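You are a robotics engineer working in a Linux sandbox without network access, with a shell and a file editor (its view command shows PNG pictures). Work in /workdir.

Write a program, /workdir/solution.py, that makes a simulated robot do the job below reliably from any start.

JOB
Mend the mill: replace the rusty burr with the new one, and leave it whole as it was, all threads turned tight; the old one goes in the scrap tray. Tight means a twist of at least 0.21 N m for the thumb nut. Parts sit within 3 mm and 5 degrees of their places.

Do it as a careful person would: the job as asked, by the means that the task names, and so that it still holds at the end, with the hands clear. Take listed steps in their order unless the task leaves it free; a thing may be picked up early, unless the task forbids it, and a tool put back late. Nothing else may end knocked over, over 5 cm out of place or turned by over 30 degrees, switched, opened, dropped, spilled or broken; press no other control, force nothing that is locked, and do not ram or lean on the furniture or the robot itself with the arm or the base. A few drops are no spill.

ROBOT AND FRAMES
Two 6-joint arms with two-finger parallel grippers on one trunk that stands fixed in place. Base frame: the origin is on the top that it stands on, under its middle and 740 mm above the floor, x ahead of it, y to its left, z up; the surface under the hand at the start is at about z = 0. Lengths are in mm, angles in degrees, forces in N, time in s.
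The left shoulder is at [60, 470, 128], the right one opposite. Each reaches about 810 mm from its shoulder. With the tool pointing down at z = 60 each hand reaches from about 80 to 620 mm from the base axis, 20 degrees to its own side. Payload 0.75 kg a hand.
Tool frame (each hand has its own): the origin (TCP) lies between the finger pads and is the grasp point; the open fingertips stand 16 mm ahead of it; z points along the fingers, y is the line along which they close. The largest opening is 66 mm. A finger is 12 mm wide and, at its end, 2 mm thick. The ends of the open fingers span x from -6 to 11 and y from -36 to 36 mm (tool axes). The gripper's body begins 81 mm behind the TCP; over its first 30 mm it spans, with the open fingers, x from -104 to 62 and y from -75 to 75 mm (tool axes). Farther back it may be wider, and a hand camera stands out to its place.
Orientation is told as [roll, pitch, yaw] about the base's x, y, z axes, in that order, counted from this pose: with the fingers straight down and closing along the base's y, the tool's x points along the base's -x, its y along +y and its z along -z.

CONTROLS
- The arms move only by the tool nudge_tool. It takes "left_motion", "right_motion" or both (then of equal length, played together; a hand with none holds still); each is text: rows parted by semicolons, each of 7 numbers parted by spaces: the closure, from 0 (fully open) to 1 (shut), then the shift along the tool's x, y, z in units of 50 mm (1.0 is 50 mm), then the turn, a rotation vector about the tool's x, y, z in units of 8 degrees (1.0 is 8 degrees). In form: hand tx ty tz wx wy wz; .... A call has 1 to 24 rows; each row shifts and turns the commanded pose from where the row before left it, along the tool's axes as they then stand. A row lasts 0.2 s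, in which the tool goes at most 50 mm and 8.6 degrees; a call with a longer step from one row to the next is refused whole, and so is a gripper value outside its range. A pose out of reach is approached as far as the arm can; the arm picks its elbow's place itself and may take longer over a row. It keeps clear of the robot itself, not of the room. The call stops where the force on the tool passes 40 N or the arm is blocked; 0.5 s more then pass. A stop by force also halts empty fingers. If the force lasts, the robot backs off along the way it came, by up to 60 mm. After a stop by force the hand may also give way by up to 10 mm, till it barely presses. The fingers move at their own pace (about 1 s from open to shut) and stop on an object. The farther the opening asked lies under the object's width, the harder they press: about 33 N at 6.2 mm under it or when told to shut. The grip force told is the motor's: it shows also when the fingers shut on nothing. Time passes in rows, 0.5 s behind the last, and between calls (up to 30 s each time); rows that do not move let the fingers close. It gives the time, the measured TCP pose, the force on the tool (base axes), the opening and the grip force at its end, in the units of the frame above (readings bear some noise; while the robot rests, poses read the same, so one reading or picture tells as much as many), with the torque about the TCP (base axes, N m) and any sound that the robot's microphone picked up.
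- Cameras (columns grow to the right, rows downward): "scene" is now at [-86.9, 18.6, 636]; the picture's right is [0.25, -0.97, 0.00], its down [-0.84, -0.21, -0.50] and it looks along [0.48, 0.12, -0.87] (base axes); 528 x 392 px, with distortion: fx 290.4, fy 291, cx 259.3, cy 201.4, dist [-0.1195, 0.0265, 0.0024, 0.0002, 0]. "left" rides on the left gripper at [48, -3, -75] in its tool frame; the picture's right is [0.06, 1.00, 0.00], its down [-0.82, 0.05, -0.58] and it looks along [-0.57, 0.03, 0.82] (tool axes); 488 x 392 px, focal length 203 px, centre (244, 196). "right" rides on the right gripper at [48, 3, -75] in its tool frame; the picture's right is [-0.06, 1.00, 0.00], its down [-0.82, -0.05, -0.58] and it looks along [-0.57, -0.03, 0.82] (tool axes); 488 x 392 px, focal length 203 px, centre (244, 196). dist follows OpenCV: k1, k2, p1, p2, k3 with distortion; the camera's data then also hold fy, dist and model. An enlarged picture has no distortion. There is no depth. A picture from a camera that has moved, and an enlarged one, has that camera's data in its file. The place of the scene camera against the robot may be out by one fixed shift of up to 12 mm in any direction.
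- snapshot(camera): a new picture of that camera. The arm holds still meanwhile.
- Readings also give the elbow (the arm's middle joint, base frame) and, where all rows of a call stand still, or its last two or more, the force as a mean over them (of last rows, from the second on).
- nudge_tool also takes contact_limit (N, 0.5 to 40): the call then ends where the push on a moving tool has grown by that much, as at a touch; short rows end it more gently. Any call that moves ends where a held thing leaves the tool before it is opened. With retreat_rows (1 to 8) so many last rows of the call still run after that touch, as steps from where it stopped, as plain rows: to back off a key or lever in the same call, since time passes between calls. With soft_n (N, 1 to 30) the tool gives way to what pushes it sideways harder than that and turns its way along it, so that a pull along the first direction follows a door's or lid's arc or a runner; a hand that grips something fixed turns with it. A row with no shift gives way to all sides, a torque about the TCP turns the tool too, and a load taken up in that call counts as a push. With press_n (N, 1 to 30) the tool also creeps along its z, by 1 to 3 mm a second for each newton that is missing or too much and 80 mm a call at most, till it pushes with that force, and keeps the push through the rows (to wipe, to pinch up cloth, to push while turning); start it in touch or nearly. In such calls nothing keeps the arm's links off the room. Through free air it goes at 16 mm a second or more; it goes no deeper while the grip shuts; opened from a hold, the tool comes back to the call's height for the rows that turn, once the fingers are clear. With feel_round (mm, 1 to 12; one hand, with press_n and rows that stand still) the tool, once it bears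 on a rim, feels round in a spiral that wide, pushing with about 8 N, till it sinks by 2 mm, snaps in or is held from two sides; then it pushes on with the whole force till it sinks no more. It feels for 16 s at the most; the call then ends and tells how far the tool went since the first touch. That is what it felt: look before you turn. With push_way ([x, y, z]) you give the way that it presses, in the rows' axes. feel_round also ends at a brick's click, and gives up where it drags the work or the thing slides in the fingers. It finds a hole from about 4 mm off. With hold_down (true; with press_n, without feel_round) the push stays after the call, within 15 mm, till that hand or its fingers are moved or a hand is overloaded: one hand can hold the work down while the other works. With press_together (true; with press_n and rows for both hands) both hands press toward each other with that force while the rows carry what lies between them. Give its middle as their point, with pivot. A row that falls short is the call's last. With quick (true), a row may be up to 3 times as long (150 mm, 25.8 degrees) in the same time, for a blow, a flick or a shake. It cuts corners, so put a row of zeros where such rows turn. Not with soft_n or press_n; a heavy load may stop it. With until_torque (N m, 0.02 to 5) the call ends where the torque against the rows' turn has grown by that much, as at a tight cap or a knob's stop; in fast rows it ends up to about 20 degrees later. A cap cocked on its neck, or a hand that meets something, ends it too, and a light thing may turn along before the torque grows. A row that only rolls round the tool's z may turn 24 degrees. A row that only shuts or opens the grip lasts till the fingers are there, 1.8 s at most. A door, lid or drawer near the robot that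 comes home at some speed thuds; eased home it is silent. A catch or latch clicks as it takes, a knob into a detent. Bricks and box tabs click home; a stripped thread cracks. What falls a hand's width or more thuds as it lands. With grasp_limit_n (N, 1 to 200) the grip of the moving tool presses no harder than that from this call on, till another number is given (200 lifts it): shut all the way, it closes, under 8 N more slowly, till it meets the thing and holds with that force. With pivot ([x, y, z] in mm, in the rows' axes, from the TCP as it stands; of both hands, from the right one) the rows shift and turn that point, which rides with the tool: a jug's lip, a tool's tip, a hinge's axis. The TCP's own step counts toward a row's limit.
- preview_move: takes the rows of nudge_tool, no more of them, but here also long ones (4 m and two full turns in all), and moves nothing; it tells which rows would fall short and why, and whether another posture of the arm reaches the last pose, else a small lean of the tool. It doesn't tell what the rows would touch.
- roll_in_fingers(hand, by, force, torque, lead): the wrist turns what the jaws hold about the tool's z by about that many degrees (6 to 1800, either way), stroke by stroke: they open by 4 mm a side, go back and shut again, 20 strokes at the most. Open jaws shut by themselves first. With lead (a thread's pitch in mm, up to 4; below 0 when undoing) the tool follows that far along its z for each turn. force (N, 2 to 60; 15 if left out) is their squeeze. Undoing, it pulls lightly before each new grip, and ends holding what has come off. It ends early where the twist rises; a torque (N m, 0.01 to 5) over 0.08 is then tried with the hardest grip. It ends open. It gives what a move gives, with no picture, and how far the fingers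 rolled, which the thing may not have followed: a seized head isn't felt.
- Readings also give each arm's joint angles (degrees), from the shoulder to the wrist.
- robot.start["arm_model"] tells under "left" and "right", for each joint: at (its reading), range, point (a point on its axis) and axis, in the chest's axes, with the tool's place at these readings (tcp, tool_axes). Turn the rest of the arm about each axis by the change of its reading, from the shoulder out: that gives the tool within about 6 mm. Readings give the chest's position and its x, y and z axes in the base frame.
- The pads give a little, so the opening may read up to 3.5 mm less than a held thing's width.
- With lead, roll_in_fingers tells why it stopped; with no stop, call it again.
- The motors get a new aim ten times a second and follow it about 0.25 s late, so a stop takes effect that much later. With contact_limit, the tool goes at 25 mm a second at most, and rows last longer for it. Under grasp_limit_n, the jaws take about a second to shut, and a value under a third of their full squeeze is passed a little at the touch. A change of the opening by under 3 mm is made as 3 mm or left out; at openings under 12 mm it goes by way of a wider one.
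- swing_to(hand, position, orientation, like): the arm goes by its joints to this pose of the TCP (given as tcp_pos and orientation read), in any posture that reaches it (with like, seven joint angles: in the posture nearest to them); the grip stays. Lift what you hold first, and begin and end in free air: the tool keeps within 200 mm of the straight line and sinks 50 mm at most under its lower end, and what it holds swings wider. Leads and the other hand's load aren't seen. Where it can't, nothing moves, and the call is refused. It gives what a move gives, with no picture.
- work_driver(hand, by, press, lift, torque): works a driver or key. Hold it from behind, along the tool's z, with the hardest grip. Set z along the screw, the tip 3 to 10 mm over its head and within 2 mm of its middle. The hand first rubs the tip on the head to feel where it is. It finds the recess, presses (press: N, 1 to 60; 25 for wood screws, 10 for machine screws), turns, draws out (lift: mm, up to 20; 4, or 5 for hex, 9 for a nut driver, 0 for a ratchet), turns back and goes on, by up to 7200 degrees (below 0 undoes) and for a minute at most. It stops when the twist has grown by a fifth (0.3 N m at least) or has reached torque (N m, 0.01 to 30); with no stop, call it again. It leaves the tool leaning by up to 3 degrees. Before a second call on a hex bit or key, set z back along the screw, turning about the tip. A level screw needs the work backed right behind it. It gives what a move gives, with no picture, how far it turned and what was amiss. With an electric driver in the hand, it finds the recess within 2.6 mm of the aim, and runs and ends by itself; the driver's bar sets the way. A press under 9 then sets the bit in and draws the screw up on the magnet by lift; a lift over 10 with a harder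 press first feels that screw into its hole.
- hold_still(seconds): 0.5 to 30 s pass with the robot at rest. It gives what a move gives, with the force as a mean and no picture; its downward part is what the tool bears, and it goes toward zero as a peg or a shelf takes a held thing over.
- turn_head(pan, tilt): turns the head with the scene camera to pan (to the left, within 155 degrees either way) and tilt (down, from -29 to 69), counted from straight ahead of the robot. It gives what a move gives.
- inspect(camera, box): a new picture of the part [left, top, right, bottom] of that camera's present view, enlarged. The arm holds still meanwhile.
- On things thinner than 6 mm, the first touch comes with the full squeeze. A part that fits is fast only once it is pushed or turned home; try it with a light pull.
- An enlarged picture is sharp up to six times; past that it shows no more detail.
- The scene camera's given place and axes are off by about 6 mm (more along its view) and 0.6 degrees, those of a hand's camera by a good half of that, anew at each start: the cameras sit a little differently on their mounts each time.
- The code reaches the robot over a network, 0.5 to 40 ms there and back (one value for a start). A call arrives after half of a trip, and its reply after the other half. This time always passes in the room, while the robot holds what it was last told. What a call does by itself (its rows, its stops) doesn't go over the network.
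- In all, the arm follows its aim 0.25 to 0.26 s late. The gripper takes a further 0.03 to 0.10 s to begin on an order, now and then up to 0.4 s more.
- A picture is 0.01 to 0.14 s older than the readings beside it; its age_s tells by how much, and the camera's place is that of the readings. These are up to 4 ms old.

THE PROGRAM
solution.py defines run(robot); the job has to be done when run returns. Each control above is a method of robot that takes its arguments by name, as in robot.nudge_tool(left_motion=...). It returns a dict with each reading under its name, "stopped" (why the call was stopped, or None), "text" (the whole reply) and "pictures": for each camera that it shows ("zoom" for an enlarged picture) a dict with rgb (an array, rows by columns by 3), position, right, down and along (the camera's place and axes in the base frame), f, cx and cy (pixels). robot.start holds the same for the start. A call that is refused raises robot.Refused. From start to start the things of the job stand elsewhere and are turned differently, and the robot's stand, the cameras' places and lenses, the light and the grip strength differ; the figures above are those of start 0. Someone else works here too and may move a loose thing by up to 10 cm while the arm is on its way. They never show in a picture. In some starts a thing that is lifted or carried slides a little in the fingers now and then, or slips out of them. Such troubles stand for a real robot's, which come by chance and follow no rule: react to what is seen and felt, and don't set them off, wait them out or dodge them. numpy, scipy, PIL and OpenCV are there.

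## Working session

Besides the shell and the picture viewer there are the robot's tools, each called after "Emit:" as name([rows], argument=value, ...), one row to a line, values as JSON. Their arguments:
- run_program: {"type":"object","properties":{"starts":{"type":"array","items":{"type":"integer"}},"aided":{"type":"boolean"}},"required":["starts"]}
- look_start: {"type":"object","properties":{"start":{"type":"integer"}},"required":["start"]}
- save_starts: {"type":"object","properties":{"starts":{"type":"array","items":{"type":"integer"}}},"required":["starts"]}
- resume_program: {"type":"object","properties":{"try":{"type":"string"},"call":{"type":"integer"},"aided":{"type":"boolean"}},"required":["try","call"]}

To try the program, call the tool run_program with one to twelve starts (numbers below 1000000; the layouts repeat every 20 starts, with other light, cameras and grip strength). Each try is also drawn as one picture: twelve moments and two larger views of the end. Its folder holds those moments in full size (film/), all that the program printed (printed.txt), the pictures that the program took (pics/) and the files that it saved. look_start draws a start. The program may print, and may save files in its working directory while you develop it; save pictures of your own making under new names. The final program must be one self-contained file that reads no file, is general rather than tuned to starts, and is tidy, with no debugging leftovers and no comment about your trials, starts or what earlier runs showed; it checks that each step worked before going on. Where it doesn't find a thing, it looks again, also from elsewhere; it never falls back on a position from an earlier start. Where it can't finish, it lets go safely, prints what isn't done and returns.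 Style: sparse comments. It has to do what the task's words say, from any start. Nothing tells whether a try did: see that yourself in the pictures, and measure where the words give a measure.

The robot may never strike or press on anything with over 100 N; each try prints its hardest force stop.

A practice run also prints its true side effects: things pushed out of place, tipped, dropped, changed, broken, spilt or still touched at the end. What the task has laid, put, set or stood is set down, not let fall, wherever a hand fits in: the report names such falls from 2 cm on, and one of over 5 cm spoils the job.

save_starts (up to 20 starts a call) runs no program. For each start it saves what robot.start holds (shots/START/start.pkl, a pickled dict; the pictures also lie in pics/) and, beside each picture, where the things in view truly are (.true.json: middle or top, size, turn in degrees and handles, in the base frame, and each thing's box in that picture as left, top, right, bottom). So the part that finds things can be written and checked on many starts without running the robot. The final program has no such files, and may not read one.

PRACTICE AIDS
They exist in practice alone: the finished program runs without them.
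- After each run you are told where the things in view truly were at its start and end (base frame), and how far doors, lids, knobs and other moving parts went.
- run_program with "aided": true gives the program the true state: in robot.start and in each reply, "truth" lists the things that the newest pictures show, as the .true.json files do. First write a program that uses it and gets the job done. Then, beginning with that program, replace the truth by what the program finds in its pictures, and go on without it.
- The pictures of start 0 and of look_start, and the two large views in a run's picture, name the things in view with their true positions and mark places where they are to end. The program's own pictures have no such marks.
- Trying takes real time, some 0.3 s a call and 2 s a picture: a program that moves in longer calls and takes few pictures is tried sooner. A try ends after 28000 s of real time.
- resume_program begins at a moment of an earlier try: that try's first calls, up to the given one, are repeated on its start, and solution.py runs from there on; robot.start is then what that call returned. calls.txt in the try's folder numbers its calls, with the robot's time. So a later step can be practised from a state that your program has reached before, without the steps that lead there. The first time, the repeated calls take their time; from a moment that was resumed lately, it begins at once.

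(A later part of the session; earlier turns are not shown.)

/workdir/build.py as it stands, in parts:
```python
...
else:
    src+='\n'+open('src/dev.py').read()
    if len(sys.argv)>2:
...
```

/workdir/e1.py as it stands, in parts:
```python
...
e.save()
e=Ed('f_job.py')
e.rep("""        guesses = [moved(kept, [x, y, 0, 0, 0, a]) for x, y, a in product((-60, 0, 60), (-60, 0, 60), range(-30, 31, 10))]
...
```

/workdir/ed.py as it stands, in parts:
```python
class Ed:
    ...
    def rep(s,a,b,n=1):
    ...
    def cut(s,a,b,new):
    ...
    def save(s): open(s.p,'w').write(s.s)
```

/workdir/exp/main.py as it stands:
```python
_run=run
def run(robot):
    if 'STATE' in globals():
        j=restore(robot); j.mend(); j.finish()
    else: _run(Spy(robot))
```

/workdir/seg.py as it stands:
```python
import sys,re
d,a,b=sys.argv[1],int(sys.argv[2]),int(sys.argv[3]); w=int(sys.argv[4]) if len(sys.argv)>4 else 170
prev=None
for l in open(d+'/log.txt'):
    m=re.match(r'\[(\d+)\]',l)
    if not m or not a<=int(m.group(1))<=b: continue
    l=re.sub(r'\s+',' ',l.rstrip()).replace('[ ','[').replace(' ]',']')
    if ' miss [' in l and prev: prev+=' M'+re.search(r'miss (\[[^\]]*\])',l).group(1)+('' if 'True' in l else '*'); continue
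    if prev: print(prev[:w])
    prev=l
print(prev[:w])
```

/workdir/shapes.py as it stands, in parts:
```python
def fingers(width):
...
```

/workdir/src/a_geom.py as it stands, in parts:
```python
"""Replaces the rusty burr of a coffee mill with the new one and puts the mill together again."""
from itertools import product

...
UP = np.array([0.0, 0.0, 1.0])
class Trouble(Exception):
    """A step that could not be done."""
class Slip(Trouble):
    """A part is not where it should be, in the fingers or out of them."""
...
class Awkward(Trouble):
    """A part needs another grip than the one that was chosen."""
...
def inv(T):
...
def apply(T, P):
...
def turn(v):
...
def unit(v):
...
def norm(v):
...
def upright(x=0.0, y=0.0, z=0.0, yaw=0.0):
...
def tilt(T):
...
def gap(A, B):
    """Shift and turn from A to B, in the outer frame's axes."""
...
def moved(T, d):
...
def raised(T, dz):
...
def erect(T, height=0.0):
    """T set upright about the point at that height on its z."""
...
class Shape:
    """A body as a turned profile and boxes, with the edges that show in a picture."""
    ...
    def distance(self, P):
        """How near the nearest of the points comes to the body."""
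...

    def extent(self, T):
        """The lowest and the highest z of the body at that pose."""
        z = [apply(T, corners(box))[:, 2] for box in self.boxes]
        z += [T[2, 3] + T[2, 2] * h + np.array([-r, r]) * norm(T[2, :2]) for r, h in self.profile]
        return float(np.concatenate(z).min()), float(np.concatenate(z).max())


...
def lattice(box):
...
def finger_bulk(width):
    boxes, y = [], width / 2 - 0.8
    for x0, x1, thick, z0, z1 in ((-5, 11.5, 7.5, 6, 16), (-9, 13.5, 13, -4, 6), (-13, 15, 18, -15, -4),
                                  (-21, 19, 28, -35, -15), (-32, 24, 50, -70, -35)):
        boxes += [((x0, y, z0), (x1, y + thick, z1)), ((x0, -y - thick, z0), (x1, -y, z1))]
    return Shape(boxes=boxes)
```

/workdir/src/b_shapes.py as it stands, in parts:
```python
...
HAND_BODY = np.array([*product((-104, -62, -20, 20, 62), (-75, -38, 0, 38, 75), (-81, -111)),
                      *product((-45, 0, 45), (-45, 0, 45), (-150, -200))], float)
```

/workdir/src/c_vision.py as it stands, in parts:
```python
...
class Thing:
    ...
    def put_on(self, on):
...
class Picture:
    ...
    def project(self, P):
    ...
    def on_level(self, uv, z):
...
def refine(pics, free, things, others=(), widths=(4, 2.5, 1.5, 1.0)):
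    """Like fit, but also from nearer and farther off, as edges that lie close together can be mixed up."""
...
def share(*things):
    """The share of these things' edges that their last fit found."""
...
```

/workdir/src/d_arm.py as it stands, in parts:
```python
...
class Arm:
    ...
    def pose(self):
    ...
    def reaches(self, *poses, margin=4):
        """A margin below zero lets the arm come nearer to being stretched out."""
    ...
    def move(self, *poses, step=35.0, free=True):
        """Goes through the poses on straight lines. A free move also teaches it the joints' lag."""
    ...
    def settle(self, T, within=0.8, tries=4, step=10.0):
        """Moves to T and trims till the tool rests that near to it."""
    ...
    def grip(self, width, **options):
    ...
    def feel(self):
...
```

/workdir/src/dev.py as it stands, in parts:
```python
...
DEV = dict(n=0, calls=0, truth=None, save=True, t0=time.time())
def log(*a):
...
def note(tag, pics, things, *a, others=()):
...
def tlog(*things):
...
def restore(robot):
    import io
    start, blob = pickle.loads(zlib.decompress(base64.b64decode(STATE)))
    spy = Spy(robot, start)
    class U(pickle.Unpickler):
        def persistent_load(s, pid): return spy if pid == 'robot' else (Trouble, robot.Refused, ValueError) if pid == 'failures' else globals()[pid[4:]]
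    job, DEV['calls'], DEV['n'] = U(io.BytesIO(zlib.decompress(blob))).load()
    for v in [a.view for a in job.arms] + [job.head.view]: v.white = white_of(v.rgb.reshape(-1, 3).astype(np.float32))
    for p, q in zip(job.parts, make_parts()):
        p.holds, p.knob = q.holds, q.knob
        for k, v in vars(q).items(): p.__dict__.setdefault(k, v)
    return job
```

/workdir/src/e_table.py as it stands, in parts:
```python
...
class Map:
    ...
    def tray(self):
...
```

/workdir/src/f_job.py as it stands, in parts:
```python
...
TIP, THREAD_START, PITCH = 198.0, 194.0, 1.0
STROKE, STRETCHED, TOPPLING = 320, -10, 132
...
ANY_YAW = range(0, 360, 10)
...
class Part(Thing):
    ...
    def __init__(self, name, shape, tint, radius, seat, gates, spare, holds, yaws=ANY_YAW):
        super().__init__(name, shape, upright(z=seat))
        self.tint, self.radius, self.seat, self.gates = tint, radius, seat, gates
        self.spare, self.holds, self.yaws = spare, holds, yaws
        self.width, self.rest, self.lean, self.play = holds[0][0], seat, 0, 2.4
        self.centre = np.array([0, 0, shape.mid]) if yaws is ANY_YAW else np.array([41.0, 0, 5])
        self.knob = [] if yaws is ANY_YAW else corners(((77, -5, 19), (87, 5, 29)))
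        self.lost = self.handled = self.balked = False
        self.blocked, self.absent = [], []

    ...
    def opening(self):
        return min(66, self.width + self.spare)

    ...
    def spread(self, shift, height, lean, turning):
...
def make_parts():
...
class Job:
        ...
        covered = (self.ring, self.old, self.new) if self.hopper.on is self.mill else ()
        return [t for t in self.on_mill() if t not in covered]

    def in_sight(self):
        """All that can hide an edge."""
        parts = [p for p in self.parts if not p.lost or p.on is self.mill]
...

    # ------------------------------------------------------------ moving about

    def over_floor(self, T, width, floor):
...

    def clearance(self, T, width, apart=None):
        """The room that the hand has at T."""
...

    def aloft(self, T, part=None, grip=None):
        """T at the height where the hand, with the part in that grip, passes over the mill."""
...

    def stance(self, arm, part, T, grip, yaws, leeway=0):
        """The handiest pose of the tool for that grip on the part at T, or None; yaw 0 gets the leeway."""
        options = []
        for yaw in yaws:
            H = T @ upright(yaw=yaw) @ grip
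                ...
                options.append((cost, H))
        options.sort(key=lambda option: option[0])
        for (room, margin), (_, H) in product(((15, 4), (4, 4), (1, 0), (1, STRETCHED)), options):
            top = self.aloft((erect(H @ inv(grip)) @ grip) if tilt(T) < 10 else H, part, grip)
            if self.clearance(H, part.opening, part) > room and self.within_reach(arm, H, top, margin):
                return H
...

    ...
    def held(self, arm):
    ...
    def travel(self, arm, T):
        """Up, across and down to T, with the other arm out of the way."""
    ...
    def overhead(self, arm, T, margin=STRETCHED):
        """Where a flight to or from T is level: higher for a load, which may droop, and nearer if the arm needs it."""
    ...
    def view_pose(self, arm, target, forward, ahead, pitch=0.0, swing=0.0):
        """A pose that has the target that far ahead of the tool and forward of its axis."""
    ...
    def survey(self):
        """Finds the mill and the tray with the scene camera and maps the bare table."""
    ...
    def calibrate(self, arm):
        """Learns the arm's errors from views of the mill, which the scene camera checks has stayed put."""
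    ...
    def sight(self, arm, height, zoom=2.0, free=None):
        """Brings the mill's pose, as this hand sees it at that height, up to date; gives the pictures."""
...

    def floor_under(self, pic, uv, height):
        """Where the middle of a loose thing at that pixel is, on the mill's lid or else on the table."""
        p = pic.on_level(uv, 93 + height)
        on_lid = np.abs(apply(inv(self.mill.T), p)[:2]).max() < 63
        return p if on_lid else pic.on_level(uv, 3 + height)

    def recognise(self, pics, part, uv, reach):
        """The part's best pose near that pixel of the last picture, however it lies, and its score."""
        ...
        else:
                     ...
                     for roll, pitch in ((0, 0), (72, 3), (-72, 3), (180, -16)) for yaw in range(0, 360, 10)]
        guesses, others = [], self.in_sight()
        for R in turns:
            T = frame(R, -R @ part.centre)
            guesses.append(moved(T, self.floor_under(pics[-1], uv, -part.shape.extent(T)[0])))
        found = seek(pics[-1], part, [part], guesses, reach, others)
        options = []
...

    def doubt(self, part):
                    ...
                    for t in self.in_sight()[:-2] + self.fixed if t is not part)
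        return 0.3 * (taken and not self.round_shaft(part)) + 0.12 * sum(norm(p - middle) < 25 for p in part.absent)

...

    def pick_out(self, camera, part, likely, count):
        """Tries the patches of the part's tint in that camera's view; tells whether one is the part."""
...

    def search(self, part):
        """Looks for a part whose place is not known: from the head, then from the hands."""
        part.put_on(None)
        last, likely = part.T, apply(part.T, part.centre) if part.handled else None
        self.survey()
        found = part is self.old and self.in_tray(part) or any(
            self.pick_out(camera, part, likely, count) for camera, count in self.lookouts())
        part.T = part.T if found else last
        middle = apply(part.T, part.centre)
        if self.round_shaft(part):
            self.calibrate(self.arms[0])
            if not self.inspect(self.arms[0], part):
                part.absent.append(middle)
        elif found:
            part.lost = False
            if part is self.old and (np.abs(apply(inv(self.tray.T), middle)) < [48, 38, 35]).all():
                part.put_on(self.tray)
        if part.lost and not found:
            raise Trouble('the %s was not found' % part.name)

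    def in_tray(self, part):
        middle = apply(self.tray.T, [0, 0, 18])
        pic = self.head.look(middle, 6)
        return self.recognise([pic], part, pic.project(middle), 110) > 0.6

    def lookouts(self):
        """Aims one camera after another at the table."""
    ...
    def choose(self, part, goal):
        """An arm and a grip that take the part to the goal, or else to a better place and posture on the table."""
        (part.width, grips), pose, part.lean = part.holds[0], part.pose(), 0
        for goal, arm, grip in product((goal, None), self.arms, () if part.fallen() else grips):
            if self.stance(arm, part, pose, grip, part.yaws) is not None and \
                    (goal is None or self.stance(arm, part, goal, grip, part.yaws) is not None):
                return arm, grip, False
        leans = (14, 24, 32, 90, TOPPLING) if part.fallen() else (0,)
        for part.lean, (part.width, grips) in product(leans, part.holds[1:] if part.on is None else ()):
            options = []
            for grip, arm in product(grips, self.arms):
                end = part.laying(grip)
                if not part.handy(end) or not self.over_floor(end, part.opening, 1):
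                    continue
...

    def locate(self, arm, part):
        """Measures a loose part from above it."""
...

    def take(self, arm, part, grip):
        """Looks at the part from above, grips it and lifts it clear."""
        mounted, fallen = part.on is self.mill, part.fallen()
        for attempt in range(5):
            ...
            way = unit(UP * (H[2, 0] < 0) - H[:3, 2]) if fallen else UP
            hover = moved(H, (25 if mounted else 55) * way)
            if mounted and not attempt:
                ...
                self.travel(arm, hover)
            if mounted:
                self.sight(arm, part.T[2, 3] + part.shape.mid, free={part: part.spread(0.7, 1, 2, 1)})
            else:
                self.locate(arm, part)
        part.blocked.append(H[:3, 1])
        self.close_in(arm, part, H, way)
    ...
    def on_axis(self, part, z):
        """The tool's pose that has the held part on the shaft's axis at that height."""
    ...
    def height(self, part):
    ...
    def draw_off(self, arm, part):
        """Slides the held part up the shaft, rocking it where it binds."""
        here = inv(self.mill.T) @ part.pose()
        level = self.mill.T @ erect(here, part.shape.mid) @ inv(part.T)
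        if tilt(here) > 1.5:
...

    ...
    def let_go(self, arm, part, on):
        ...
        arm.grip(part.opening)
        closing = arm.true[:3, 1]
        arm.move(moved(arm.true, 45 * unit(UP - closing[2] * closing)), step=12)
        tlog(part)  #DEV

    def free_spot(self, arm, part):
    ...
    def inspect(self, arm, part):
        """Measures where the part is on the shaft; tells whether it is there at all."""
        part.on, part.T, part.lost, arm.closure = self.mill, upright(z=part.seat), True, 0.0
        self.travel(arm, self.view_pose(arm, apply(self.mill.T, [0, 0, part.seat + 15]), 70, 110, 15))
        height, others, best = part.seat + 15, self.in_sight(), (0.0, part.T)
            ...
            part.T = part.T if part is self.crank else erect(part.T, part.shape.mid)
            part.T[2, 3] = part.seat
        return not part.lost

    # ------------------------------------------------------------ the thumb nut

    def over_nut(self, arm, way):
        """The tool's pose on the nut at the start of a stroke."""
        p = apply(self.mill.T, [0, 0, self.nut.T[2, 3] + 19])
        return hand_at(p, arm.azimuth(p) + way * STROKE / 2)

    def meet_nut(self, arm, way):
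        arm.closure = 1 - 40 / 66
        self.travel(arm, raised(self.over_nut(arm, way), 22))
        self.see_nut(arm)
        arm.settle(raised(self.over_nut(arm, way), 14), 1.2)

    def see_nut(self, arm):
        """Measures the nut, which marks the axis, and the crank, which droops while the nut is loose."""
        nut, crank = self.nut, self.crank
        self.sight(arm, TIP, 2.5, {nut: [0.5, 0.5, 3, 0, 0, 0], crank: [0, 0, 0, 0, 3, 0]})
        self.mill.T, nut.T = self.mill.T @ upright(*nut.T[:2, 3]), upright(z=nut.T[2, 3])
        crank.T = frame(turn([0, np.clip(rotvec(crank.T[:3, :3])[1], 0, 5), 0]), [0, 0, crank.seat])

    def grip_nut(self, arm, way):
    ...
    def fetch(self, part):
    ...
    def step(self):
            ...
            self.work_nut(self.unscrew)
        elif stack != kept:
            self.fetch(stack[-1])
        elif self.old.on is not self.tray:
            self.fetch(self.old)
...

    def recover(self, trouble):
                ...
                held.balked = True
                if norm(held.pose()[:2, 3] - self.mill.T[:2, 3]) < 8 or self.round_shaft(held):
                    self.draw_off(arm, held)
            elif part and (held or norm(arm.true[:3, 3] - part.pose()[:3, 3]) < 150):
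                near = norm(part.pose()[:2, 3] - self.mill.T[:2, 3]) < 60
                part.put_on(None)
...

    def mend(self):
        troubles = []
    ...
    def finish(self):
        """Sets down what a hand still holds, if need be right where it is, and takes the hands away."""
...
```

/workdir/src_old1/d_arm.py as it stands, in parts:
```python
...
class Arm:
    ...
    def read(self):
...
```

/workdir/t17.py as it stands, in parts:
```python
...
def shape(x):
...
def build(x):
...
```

```bash
cd /workdir && ls runs | tail -25 | tr '\n' ' '; echo; grep "CHECKP\|TROUBLE\|\] down\|seated" runs/060_start2007/log.txt | sed 's/\s\+/ /g' | cut -c1-110; df -h . | tail -1
```

```text
057_start1510 057_start1511 057_start1512 057_start1513 058_start1514 058_start1515 058_start1516 058_start1517 058_start1518 058_start1520 058_start1521 058_start1524 058_start1525 058_start1526 059_start2000 059_start2001 059_start2002 059_start2003 059_start2004 059_start2005 059_start2006 059_start2007 059_start2008 059_start2009 060_start2007 
[0] CHECKPOINT step0 real 0
[5] CHECKPOINT step5 real 8
[75] CHECKPOINT step75 real 134
[84] CHECKPOINT step84 real 145
[96] down thumb nut [ 369.84 -335.36 0.19] 0.05
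[98] CHECKPOINT step98 real 175
[115] CHECKPOINT step115 real 196
[117] TROUBLE Slip stopped in row 9 (right hand): the held thing left the tool; the commanded pose is now the 
[119] CHECKPOINT step119 real 216
[124] CHECKPOINT step124 real 226
[145] CHECKPOINT step145 real 251
[157] down hopper [ 266.44 -380.35 -0.92] 0.49
[159] CHECKPOINT step159 real 280
[179] CHECKPOINT step179 real 315
[189] down ring burr [ 131.33 -153.08 0.24] 0.77
[191] CHECKPOINT step191 real 332
[212] CHECKPOINT step212 real 365
[225] down rusty burr [ 331.84 -190.28 3.98] 0.26
[227] CHECKPOINT step227 real 386
[231] TROUBLE Awkward the new burr needs another grip new burr
[231] CHECKPOINT step231 real 397
[259] CHECKPOINT step259 real 447
[302] seated new burr [-0.49 0.66 97.42 -0.27 -0.14 29.39]
[307] CHECKPOINT step307 real 528
[321] CHECKPOINT step321 real 547
[351] seated ring burr [-0.08 1.45 93.22 0.87 -0.16 1.33]
[356] CHECKPOINT step356 real 612
[366] CHECKPOINT step366 real 624
[395] seated hopper [ 0.61 1.02 120.87 0.44 -0.23 -0.53]
[400] CHECKPOINT step400 real 688
[410] CHECKPOINT step410 real 702
[422] down crank [ 199.52 -226.99 2.5 ] 13.56
[424] CHECKPOINT step424 real 724
[434] CHECKPOINT step434 real 738
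[457] seated crank [ 0.02 -0.24 178.75 0.58 -0.04 -0.04]
[463] CHECKPOINT step463 real 787
[474] CHECKPOINT step474 real 800
[488] seated thumb nut [ -0.01 -0.04 194.84 -0.3 -0.19 -169.11]
[489] TROUBLE Trouble a pose is out of reach thumb nut
[494] CHECKPOINT step494 real 828
[625] CHECKPOINT step625 real 1116
[625] CHECKPOINT step625 real 1116
[629] CHECKPOINT step629 real 1127
/dev/vda        252G   11G   71G  13% /
```

```bash
cd /workdir && python3 seg.py runs/060_start2007 227 232 200 | grep -v "^\[[0-9]*\] \. " | head -20; echo; python3 seg.py runs/060_start2007 487 495 160 | head -40; grep -l "out of reach" runs/05[6-9]*/printed.txt runs/060*/printed.txt
```

```text
[227] TRUTH rusty burr [332.0, -185.0, 18.0] -113.00 0 mill [304.0, -29.0, 99.0]
[227] CHECKPOINT step227 real 386
[231] NOTE 25 locate new burr 0.71 [269.05 195.22 6.64] 20.46
[231] TROUBLE Awkward the new burr needs another grip new burr
[231] TRUTH rusty burr [332.0, -185.0, 18.0] -113.00 0 mill [304.0, -29.0, 99.0]
[231] TRUTH new burr [264.0, 202.0, 20.0] -50.00 20 mill [304.0, -29.0, 99.0]
[231] TRUTH ring burr [130.0, -147.0, 17.0] -59.00 0 mill [304.0, -29.0, 99.0]
[231] TRUTH hopper [264.0, -376.0, 26.0] -104.00 0 mill [304.0, -29.0, 99.0]
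[231] TRUTH crank [418.0, -360.0, 14.0] 66.00 72 mill [304.0, -29.0, 99.0]
[231] TRUTH thumb nut [369.0, -331.0, 8.0] 115.00 0 mill [304.0, -29.0, 99.0]
[231] TRUTH mill [304.0, -29.0, 99.0] -83.00 0 mill [304.0, -29.0, 99.0]
[231] CHECKPOINT step231 real 397

[487] . r 768.60 [305.77 -31.02 211.48] [-0.3 2.1 59.5] F [6.1 12.3 -0.9] tw 0.02 w 26.70 32.70 M[0.83 0.87 -2.36 -0.1 0.08 -0.1]*
[488] . r 769.60 [305.57 -31.42 211.49] [-0.3 2. 59.7] F [7.4 11.9 2.2] tw -0.03 w 26.70 33.00 M[0.8 0.76 0.15 0.07 -0.02 0.1]*
[488] bears thumb nut 2.40 0 [-0.76 -0.75] [-0.01 -0.04 194.84 -0.3 -0.19 -169.11]
[488] seated thumb nut [-0.01 -0.04 194.84 -0.3 -0.19 -169.11]
[489] . r 770.70 [305.57 -31.72 211.49] [-0.5 2. 59.7] F [7.9 13.4 4.5] tw -0.05 w 43.70 0.10
[489] TROUBLE Trouble a pose is out of reach thumb nut
[489] TRUTH rusty burr [332.0, -185.0, 18.0] -113.00 0 mill [304.0, -29.0, 99.0]
[489] TRUTH new burr [304.0, -29.0, 111.0] 77.00 0 mill [304.0, -29.0, 99.0]
[489] TRUTH ring burr [304.0, -30.0, 110.0] -80.00 0 mill [304.0, -29.0, 99.0]
[489] TRUTH hopper [304.0, -30.0, 145.0] -88.00 0 mill [304.0, -29.0, 99.0]
[489] TRUTH crank [309.0, -72.0, 193.0] -83.00 4 mill [304.0, -29.0, 99.0]
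[489] TRUTH thumb nut [304.0, -29.0, 202.0] 176.00 0 mill [304.0, -29.0, 99.0]
[489] TRUTH mill [304.0, -29.0, 99.0] -83.00 0 mill [304.0, -29.0, 99.0]
[490] . r 771.60 [305.47 -31.82 211.59] [-0.5 2. 59.7] F [7. 12.1 4.4] tw -0.01 w 43.70 0.10
[491] . r 773.40 [305.93 -30.97 242.42] [-0.5 1.9 59.9] F [-6.4 -11.4 -5.5] tw -0.03 w 43.70 0.10 M[0.46 0.85 0.83 0.08 -0.06 0.22]
[492] . r 776.40 [253.74 -122.88 289.48] [-0.5 -13.8 62.5] F [3.5 8.1 4.6] tw -0.01 w 65.70 0.10 M[-3.21 -4.99 -1.53 0.33 0.02 -0.36]
[494] NOTE 59 sight all 0.77 mil 0.72 sha 0.66 hop 0.81 cra 0.65 [303.61 -33.11 -0.72] [-0.01 0.14 -83.1]
[494] NOTE 60 inspect thumb nut 0.82 0.82 [0.03 -0.19 194.02 -0.41 -0.04 0.] True
[494] TRUTH thumb nut [304.0, -29.0, 202.0] 176.00 0 mill [304.0, -29.0, 99.0]
[494] TRUTH mill [304.0, -29.0, 99.0] -83.00 0 mill [304.0, -29.0, 99.0]
[494] CHECKPOINT step494 real 828
[495] . r 783.60 [278.71 -77.1 263.5] [-5.9 -0.6 143.2] F [-5.2 -8.2 -4.8] tw 0.02 w 39.80 0.00
runs/056_start1019/printed.txt
runs/060_start2007/printed.txt
```

```bash
cd /workdir && cp -r src src_old8 && python3 - <<'E'
import re
p='src/dev.py'; s=open(p).read()
s=s.replace("    for p, q in zip(job.parts, make_parts()):\n        p.holds","    job.failures = Trouble, robot.Refused, ValueError\n    for p, q in zip(job.parts, make_parts()):\n        p.holds")
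open(p,'w').write(s)
E
cat > exp/p1_t.py <<'E'
def drop_over(j, part, r, a, h):
    arm=part.on
    T=moved(j.on_axis(part, TIP+h), [r*np.cos(np.radians(a)), r*np.sin(np.radians(a)), 0])
    arm.move(raised(arm.true, h), T, step=15); arm.settle(T,1.5,2)
    part.put_on(None); arm.grip(66); arm.feel(); arm.move(raised(arm.true,25))
    part.lost=True
    for forward,ahead,pitch in ((70,110,15),(20,110,0)):
        j.travel(arm, j.view_pose(arm, apply(j.mill.T,[0,0,170]), forward, ahead, pitch))
        pics=j.sight(arm,150,1.6); note('perch',pics,[],part.name,others=j.in_sight()); tlog(part,j.mill)
def run(robot):
    j=restore(robot)
    drop_over(j,j.nut,*PLAN[0])
    j.fetch(j.crank); drop_over(j,j.crank,*PLAN[1])
E
grep "CHECKP" runs/058_start1514/log.txt | head -6
(echo "PLAN=[(12,30,8),(6,200,10)]"; cat exp/p1_t.py) > exp/p1.py; python3 build.py exp/p1.py runs/060_start2007 step84
```

```text
[0] CHECKPOINT step0 real 0
[7] CHECKPOINT step7 real 15
[79] CHECKPOINT step79 real 171
[90] CHECKPOINT step90 real 182
[107] CHECKPOINT step107 real 215
[128] CHECKPOINT step128 real 247
['[84] CHECKPOINT step84 real 145\n']
```

Emit:
resume_program(try="060_start2007", call=84, aided=true)

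```text
start 2007: the program ran to its end; ended at 199 s after 43 calls; force stops 0; side effects: none; picture: runs/061_start2007/film.png
truly, at the start (base frame, mm): coffee mill middle [304.0, -29.0, 99.0], turned -83.0 degrees; new burr middle [264.0, 202.0, 20.0], turned -50.0 degrees; ring burr middle [304.0, -29.0, 110.0], turned -83.0 degrees; bean hopper middle [304.0, -29.0, 145.0], turned -83.0 degrees; mill crank middle [309.0, -71.0, 196.0], turned -83.0 degrees; thumb nut middle [304.0, -29.0, 196.0], turned -83.0 degrees; rusty burr middle [304.0, -29.0, 111.0], turned -83.0 degrees; mill scrap top [315.0, -190.0, 4.0], turned -90.0 degrees; scrap tray middle [315.0, -190.0, 12.0], turned -90.0 degrees; coffee mill leaflet middle [537.0, -29.0, 133.0], turned -96.0 degrees; spare part board middle [325.0, 210.0, 5.0], turned -104.0 degrees
truly, at the end (base frame, mm): coffee mill middle [304.0, -29.0, 99.0], turned -83.0 degrees; new burr middle [264.0, 202.0, 20.0], turned -50.0 degrees; ring burr middle [304.0, -29.0, 110.0], turned -83.0 degrees; bean hopper middle [305.0, -29.0, 145.0], turned -84.0 degrees; mill crank middle [323.0, -166.0, 10.0], turned 89.0 degrees; thumb nut middle [322.0, -29.0, 140.0], turned 21.0 degrees; rusty burr middle [304.0, -29.0, 111.0], turned -83.0 degrees; mill scrap top [314.0, -199.0, 4.0], turned -90.0 degrees; coffee mill leaflet middle [537.0, -29.0, 133.0], turned -96.0 degrees; scrap tray middle [314.0, -199.0, 12.0], turned -90.0 degrees; spare part board middle [325.0, 210.0, 5.0], turned -104.0 degrees
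```

```bash
cd /workdir && d=runs/061_start2007; grep TRUTH $d/log.txt | grep -v "TRUTH mill"; ls $d/*perch*; python3 mont.py 4 0.8 $d/*perch.jpg
```

```text
[93] TRUTH thumb nut [322.0, -29.0, 140.0] 21.00 33 mill [304.0, -29.0, 99.0]
[96] TRUTH thumb nut [322.0, -29.0, 140.0] 21.00 33 mill [304.0, -29.0, 99.0]
[108] TRUTH crank [308.0, -72.0, 193.0] -84.00 5 mill [304.0, -29.0, 99.0]
[124] TRUTH crank [323.0, -166.0, 10.0] 89.00 166 mill [304.0, -29.0, 99.0]
[127] TRUTH crank [323.0, -166.0, 10.0] 89.00 166 mill [304.0, -29.0, 99.0]
runs/061_start2007/n015_0_perch.jpg
runs/061_start2007/n015_1_perch.jpg
runs/061_start2007/n017_0_perch.jpg
runs/061_start2007/n017_1_perch.jpg
runs/061_start2007/n021_0_perch.jpg
runs/061_start2007/n021_1_perch.jpg
runs/061_start2007/n023_0_perch.jpg
runs/061_start2007/n023_1_perch.jpg
```

View /workdir/pics/m.png

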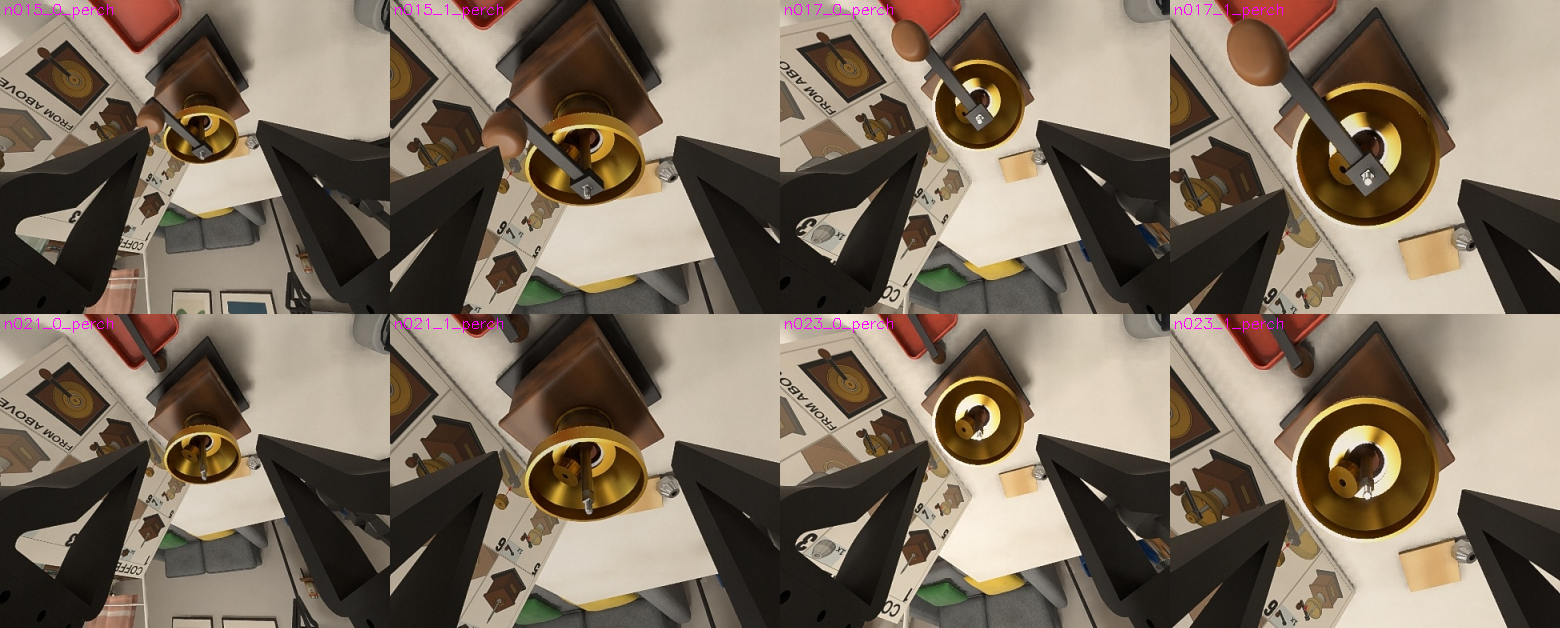

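```bash
cd /workdir && cat ed.py && python3 - <<'E'
from ed import Ed
e=Ed('a_geom.py')
e.rep('''    def extent(self, T):
''','''    @cached_property
    def skin(self):
        """Points all over the turned profile."""
        rings = [p for a, b in zip(self.profile, self.profile[1:]) for p in np.linspace(a, b, 12)]
        return np.array([[r * np.cos(a), r * np.sin(a), z] for r, z in rings for a in np.arange(0, 6.28, 4 / (r + 4))])

    def extent(self, T):
''')
e.rep('from itertools import product','from functools import cached_property\nfrom itertools import product')
e.rep('''    return Shape(boxes=boxes)
''','''    return Shape(boxes=boxes)


def finger_room(P, width):
    """How near points in the tool's frame come to the tapered fingers."""
    back, out = 16 - P[:, 2], np.abs(P[:, 1]) - width / 2
    low, high, thick = (np.interp(back, (0, 31, 51, 86), edge)
                        for edge in ((-3, -13, -21, -32), (10, 15, 19, 24), (2, 17, 28, 50)))
    return float(np.max([-back, low - P[:, 0], P[:, 0] - high, -out, out - thick], 0).min())
''')
e.save()
e=Ed('f_job.py')
e.rep("self.lost = self.handled = self.balked = False","self.lost = self.handled = self.balked = self.cramped = False")
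e.rep("return min(66, self.width + self.spare)","return min(66, self.width + (10 if self.cramped else self.spare))")
e.cut('    def clearance(self','    def aloft(','''    def clearance(self, T, width, apart=None, on_shaft=False):
        """The room that the hand has at T; the fingers are known to fit round a part that is straight on the shaft."""
        if not self.over_floor(T, width, min(0, apart.shape.extent(apart.pose())[0]) if apart else 0):
            return 0.0
        body = apply(T, HAND_BODY)
        hand = body if on_shaft else np.vstack([body] + [apply(T, lattice(box)) for box in finger_bulk(width).boxes])
        things = [self.mill, self.shaft, self.tray, *self.fixed]
        things += [p for p in self.parts if p is not apart and not p.lost and p.on not in self.arms]
        close = [self.shaft] + [self.hopper] * bool(apart and apart.cramped and apart.on is self.mill)
        rooms = [t.shape.distance(apply(inv(t.pose()), body if t in close else hand)) for t in things]
        return min(rooms + [finger_room(apply(inv(T) @ t.pose(), t.shape.skin), width) for t in close if not on_shaft])

''')
e.rep('''        options.sort(key=lambda option: option[0])
        for (room''','''        options.sort(key=lambda option: option[0])
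        on_shaft = self.straight(T)
        for (room''')
e.rep("if self.clearance(H, part.opening, part) > room and","if self.clearance(H, part.opening, part, on_shaft) > room and")
e.rep('''    # ------------------------------------------------------------ moving about
''','''    def straight(self, T):
        return norm(T[:2, 3] - self.mill.T[:2, 3]) < 6 and tilt(T) < 12

    def round_shaft(self, part):
        bore, z = min(part.shape.profile or [(4, 5)])
        p = apply(inv(self.mill.T) @ part.pose(), [0, 0, z])
        return norm(p[:2]) < bore + 3 and p[2] > part.seat - 15 and tilt(part.pose()) < 65

    def in_hopper(self, part):
        """Whether the part lies loose in the hopper or across it."""
        here = inv(self.mill.T) @ part.pose()
        p, axis = apply(here, part.centre), np.linspace(120 * UP, (TIP - 5) * UP, 25)
        return (part in (self.crank, self.nut) and self.hopper.on is self.mill and norm(p[:2]) < 60 and p[2] > 127
                and part.shape.distance(apply(inv(here), axis)) > 0 and not self.round_shaft(part))

    # ------------------------------------------------------------ moving about
''')
e.cut('    def floor_under(','    def recognise(','''    def floor_under(self, pic, uv, height):
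        """Where the middle of a loose thing at that pixel is, on the mill's lid or else on the table."""
        p = pic.on_level(uv, 93 + height)
        on_lid = np.abs(apply(inv(self.mill.T), p)[:2]).max() < 63
        return p if on_lid else pic.on_level(uv, 3 + height)

''')
e.cut('    def recognise(','        guesses, others = []','''    def recognise(self, pics, part, uv, reach, floor=None):
        """The part's best pose near that pixel of the last picture, however it lies, and its score."""
        if part.yaws is ANY_YAW:
            steps = {0: 360, 22: 30, 45: 30, 60: 10, 90: 20, 120: 20, 150: 20, 180: 360}
            turns = [turn([0, 0, yaw]) @ turn([0, lean, 0]) for lean in steps for yaw in range(0, 360, steps[lean])]
        else:
            rests = product((0, 90, 180, 270), range(-50, 51, 20)) if floor else ((0, 0), (72, 3), (-72, 3), (180, -16))
            turns = [turn([0, 0, yaw]) @ turn([0, pitch, 0]) @ turn([roll, 0, 0])
                     for roll, pitch in rests for yaw in range(0, 360, 10)]
''')
e.rep('''            guesses.append(moved(T, self.floor_under(pics[-1], uv, -part.shape.extent(T)[0])))
''','''            height = -part.shape.extent(T)[0]
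            place = pics[-1].on_level(uv, floor + height) if floor else self.floor_under(pics[-1], uv, height)
            guesses.append(moved(T, place))
''')
e.cut("        return 0.3 * (taken and","    def pick_out(",'''        taken = taken and not self.round_shaft(part) and not self.in_hopper(part)
        return 0.3 * taken + 0.12 * sum(norm(p - middle) < 25 for p in part.absent)

''')
e.cut('    def search(self','    def in_tray(','''    def search(self, part):
        """Looks for a part whose place is not known: on the mill, from the head, then from the hands."""
        part.put_on(None)
        last, likely = part.T, apply(part.T, part.centre) if part.handled else None
        arm, middle = max(self.arms, key=lambda arm: bool(arm.views)), apply(part.T, part.centre)
        if arm.views and middle[2] > 100 and norm(middle[:2] - self.mill.T[:2, 3]) < 150 and self.inspect(arm, part):
            return
        part.on, part.T = None, last
        self.survey()
        if not (part is self.old and self.in_tray(part)
                or any(self.pick_out(camera, part, likely, count) for camera, count in self.lookouts())):
            part.T = last
            raise Trouble('the %s was not found' % part.name)
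        middle = apply(part.T, part.centre)
        if self.round_shaft(part):
            self.calibrate(arm)
            if not self.inspect(arm, part):
                part.absent.append(middle)
        else:
            part.lost = part.cramped = False
            if part is self.old and (np.abs(apply(inv(self.tray.T), middle)) < [48, 38, 35]).all():
                part.put_on(self.tray)

''')
e.cut("        (part.width, grips), pose, part.lean","            options = []\n            for grip, arm",'''        (part.width, grips), pose, part.lean = part.holds[0], part.pose(), 0
        threaded = part.on is self.mill and not part.cramped
        fallen = part.fallen() and not threaded
        for goal, arm, grip in product((goal, None), self.arms, () if fallen or part.cramped else grips):
            if self.stance(arm, part, pose, grip, part.yaws) is not None and \\
                    (goal is None or self.stance(arm, part, goal, grip, part.yaws) is not None):
                return arm, grip, False
        leans = (14, 24, 32, 90, TOPPLING) if fallen else (0,)
        holds = part.holds[1:2] * (not self.straight(pose)) if threaded else part.holds[1:]
        for part.lean, (part.width, grips) in product(leans, holds):
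''')
e.cut("        mounted, fallen = part.on is self.mill, part.fallen()","            hover = moved(H",'''        mounted, lean = part.on is self.mill, tilt(part.pose())
        for attempt in range(5):
            H = self.stance(arm, part, part.pose(), grip, part.yaws)
            if H is None or abs(tilt(part.pose()) - lean) > 25 or attempt == 4:
                raise Awkward('the %s needs another grip' % part.name)
            way = unit(UP * (H[2, 0] < 0) - H[:3, 2]) if part.fallen() and not mounted else UP
''')
e.rep('''            if mounted:
                self.sight(arm, part.T[2, 3] + part.shape.mid, free={part: part.spread(0.7, 1, 2, 1)})
            else:
                self.locate(arm, part)
''','''            if not mounted:
                self.locate(arm, part)
            elif self.straight(part.pose()):
                self.sight(arm, part.T[2, 3] + part.shape.mid, free={part: part.spread(0.7, 1, 2, 1)})
            else:
                self.locate_askew(arm, part)
''')
e.rep('''    def take(self, arm''','''    def locate_askew(self, arm, part):
        """Measures a part on the mill that is not straight on the shaft."""
        part.lost = True
        pics = self.sight(arm, 150, 2 if part is self.nut else 1.3)
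        refine(pics, {part: part.spread(3, 3, 5, 5)}, [part], self.in_sight(), (6, 4, 2.5, 1.5, 1))
        note('askew', pics, [part], part.name, share(part), gap(np.eye(4), part.T), tilt(part.T), others=self.in_sight())  #DEV
        part.lost = share(part) < 0.42
        if part.lost:
            part.absent.append(apply(part.pose(), part.centre))
            raise Awkward('the %s is not where it was' % part.name)

    def take(self, arm''')
e.rep('''        if mounted:
            self.draw_off(arm, part)
        else:
            arm.move(raised(arm.true, 30), step=10)
''','''        if mounted and not part.cramped:
            self.draw_off(arm, part)
        else:
            arm.move(raised(arm.true, 65 if part.cramped else 30), step=10)
        part.cramped = False
''')
e.cut("        here = inv(self.mill.T) @ part.pose()\n        level","        snug = ",'''        if not self.straight(part.pose()):
            lift = part.gates[-1] + 4 - part.shape.extent(inv(self.mill.T) @ part.pose())[0]
            arm.move(raised(arm.true, np.clip(lift, 2, 25)), step=4, free=False)
            arm.move(self.on_axis(part, self.height(part)), step=4, free=False)
        here = inv(self.mill.T) @ part.pose()
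        level = self.mill.T @ erect(here, part.shape.mid) @ inv(part.T)
        if tilt(here) > 1.5:
            arm.move(level, step=4, free=False)
''')
e.rep('''        closing = arm.true[:3, 1]
        arm.move(moved(arm.true, 45 * unit(UP - closing[2] * closing)), step=12)
''','''        closing = arm.true[:3, 1]
        ends = [moved(arm.true, rise * unit(UP - closing[2] * closing)) for rise in (45, 35, 25)]
        arm.move(next((T for T in ends if arm.reaches(T, margin=STRETCHED)), ends[-1]), step=12)
''')
e.rep('''        part.on, part.T, part.lost, arm.closure = self.mill, upright(z=part.seat), True, 0.0
''','''        part.on, part.T, part.lost, part.cramped, arm.closure = self.mill, upright(z=part.seat), True, False, 0.0
''')
e.rep('''            part.T[2, 3] = part.seat
        return not part.lost
''','''            part.T[2, 3] = part.seat
        return not part.lost or self.find_askew(arm, part)

    def find_askew(self, arm, part):
        """Looks from above for a part that hangs cocked on the shaft or has fallen into the hopper."""
        floor = {self.nut: 129, self.crank: 135, self.hopper: 121}.get(part, 100)
        middle, best = [0, 0, floor + part.radius / 2], (0.0, None)
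        for swing in (0, 60, -60):
            part.on, part.T = self.mill, upright(z=part.seat)
            self.travel(arm, self.view_pose(arm, apply(self.mill.T, [0, 0, 165]), 20, 110, 0, swing))
            pics = self.sight(arm, middle[2], 2 if part.radius < 30 else 1.3)
            part.on, p = None, apply(self.mill.T, middle)
            reach = pics[-1].f * (50 if part is self.crank else 28) / norm(p - pics[-1].T[:3, 3])
            score = self.recognise(pics, part, pics[-1].project(p), int(reach), floor + self.mill.T[2, 3])
            if self.round_shaft(part) or self.in_hopper(part):
                best = max(best, (score, inv(self.mill.T) @ part.T), key=lambda b: b[0])
            if best[0] > 0.65:
                break
        part.on, part.lost = self.mill, best[0] < 0.5
        part.T = upright(z=part.seat) if part.lost else best[1]
        part.cramped = not part.lost and self.in_hopper(part)
        return not part.lost
''')
e.rep('''        elif stack != kept:
            self.fetch(stack[-1])
''','''        elif stack != kept:
            self.fetch(self.crank if self.nut.cramped and self.crank in stack else stack[-1])
''')
e.cut("                near = norm(part.pose()","    def mend(",'''                part.put_on(None)
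                part.lost = True
                arm.grip(max(arm.width, min(arm.width + 14, part.opening)))
                arm.move(raised(arm.true, 30), step=10)

''')
e.rep("if norm(held.pose()[:2, 3] - self.mill.T[:2, 3]) < 8 or self.round_shaft(held):","if self.straight(held.pose()) or self.round_shaft(held):")
e.save()
E
python3 build.py exp/main.py; grep -n "threaded" src/f_job.py
```

```text
class Ed:
    def __init__(s,p): s.p='/workdir/src/'+p; s.s=open(s.p).read()
    def rep(s,a,b,n=1):
        assert s.s.count(a)==n,(a,s.s.count(a)); s.s=s.s.replace(a,b)
    def cut(s,a,b,new):
        "replace from a (incl.) up to b (excl.)"
        assert s.s.count(a)==1,(a,s.s.count(a)); i=s.s.index(a); k=s.s.index(b,i+1); s.s=s.s[:i]+new+s.s[k:]
    def save(s): open(s.p,'w').write(s.s)
103:        self.threaded = self.tight = True
474:        threaded = part.on is self.mill and not part.cramped
475:        fallen = part.fallen() and not threaded
481:        holds = part.holds[1:2] * (not self.straight(pose)) if threaded else part.holds[1:]
617:                    self.threaded = part is self.nut
858:        self.threaded = False
868:        self.threaded = True
952:        elif stack != kept and self.nut in stack and self.threaded:
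```

```bash
cd /workdir && python3 - <<'E'
from ed import Ed
e=Ed('f_job.py')
e.rep('''        threaded = part.on is self.mill and not part.cramped
        fallen = part.fallen() and not threaded
''','''        hung = part.on is self.mill and not part.cramped
        fallen = part.fallen() and not hung
''')
e.rep("if threaded else part.holds[1:]","if hung else part.holds[1:]")
e.rep("range(-50, 51, 20)) if floor","range(-60, 61, 20)) if floor")
e.save()
E
cat > exp/p2_t.py <<'E'
def run(robot):
    j=restore(robot); todo=list(PLAN); _step=Job.step; st=dict(n=0,last=None)
    def step(s):
        held=[p for p in j.parts if p.on in j.arms]; st['n']+=1
        if held and not held[0].balked and st['last'] is held[0]:
            log('RESULT ok',held[0].name,st['n']); st['last']=None
        if held and not held[0].balked and todo and todo[0][0]==held[0].name:
            part=j.part=held[0]; arm=part.on; _,r,a,z,lean,yaw=todo.pop(0); d=np.array([np.cos(np.radians(a)),np.sin(np.radians(a)),0])
            H=j.stance(arm,part,j.mill.T@upright(z=part.seat),inv(part.T),part.yaws,25)
            j.travel(arm,j.overhead(arm,raised(H,TIP+14-part.seat))); j.sight(arm,TIP)
            for k in (1,.5,0):
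                T=moved(j.on_axis(part,z)@part.T@upright(yaw=yaw*k),np.r_[r*d,lean*np.cross(UP,d)])@inv(part.T)
                if arm.reaches(T,margin=STRETCHED): break
            if z<TIP: arm.settle(j.on_axis(part,TIP+6),1.5,2); arm.move(j.on_axis(part,z),step=10)
            arm.move(T,step=10); arm.grip(min(66,part.width+30)); arm.feel()
            log('DROPPED',part.name,r,a,z,lean,yaw); st['n']=0; st['last']=part
            raise Slip('dropped %d'%len(todo))
        if (not todo and st['last'] is None) or st['n']>14: log('END',st['n']); return False
        if held and todo and todo[0][0]==held[0].name: held[0].balked=True
        return _step(s)
    Job.step=step
    j.mend(); j.finish()
E
cat > mkp.sh <<'E'
#!/bin/bash
(echo "PLAN=$3"; cat exp/p2_t.py) > exp/p2.py; python3 build.py exp/p2.py $1 $2
E
chmod +x mkp.sh
cat > P.sh <<'E'
#!/bin/bash
d=${1:-$(./L.sh)}; grep -v '    \. \|   miss \|CHECKP\|leaflet\|NOTE [0-9]* mill \|learn\|mount\| sight \|TRUTH mill\|\] held\|tighten' $d/log.txt | awk '/TROUBLE/{t=1;print;next} t&&/TRUTH/{next} {t=0;print}' | sed 's/\s\+/ /g; s/\[ /[/g; s/ \]/]/g; s/ mill \[.*//; s/\[(0.*//; s/NOTE //' | cut -c1-${2:-120}
E
chmod +x P.sh; cat L.sh
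./mkp.sh runs/060_start2007 step145 "[('hopper',8,270,170,10,0),('hopper',8,90,190,10,0),('hopper',10,0,160,15,0),('hopper',10,180,205,15,0)]"
```

```text
#!/bin/bash
# last run dir
ls -d /workdir/runs/* | tail -1
['[145] CHECKPOINT step145 real 251\n']
```

Emit:
resume_program(try="060_start2007", call=145, aided=true)

```text
start 2007: the program ran to its end; ended at 357 s after 72 calls; force stops 1, the hardest at 49 N; side effects: none; picture: runs/062_start2007/film.png
truly, at the start (base frame, mm): coffee mill middle [304.0, -29.0, 99.0], turned -83.0 degrees; new burr middle [264.0, 202.0, 20.0], turned -50.0 degrees; ring burr middle [304.0, -29.0, 110.0], turned -83.0 degrees; bean hopper middle [304.0, -29.0, 145.0], turned -83.0 degrees; mill crank middle [309.0, -71.0, 196.0], turned -83.0 degrees; thumb nut middle [304.0, -29.0, 196.0], turned -83.0 degrees; rusty burr middle [304.0, -29.0, 111.0], turned -83.0 degrees; mill scrap top [315.0, -190.0, 4.0], turned -90.0 degrees; scrap tray middle [315.0, -190.0, 12.0], turned -90.0 degrees; coffee mill leaflet middle [537.0, -29.0, 133.0], turned -96.0 degrees; spare part board middle [325.0, 210.0, 5.0], turned -104.0 degrees
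truly, at the end (base frame, mm): coffee mill middle [304.0, -29.0, 99.0], turned -83.0 degrees; new burr middle [264.0, 202.0, 20.0], turned -50.0 degrees; ring burr middle [304.0, -30.0, 110.0], turned -79.0 degrees; bean hopper middle [401.0, 356.0, 26.0], turned -25.0 degrees; mill crank middle [243.0, -462.0, 18.0], turned 9.0 degrees; thumb nut middle [369.0, -331.0, 8.0], turned 115.0 degrees; rusty burr middle [303.0, -28.0, 111.0], turned -83.0 degrees; mill scrap top [315.0, -190.0, 4.0], turned -90.0 degrees; small yellow t-shirt middle [348.0, -561.0, 32.0], its own corners (two of the hem, then the upper outer ends) [[269.0, -565.0, 1.0], [341.0, -557.0, 1.0], [397.0, -659.0, 1.0], [293.0, -485.0, 1.0]], the middle of its top edge [432.0, -584.0, 5.0], 20% lying open; spare part board middle [325.0, 210.0, 5.0], turned -104.0 degrees; scrap tray middle [315.0, -190.0, 12.0], turned -90.0 degrees
the right arm did not get there
the right arm did not get there
stopped in row 3 (right hand): the force on the tool passed its limit at 49 N (the readings are from after the stop); the commanded pose is now the measured one
the hopper is not in the fingers
a pose is out of reach
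a pose is out of reach
a pose is out of reach
Not done: the new burr is not in its place; the ring burr is not in its place; the hopper is not in its place; the crank is not in its place; the thumb nut is not in its place; the thumb nut is not tight; the rusty burr is not seen in the scrap tray
```

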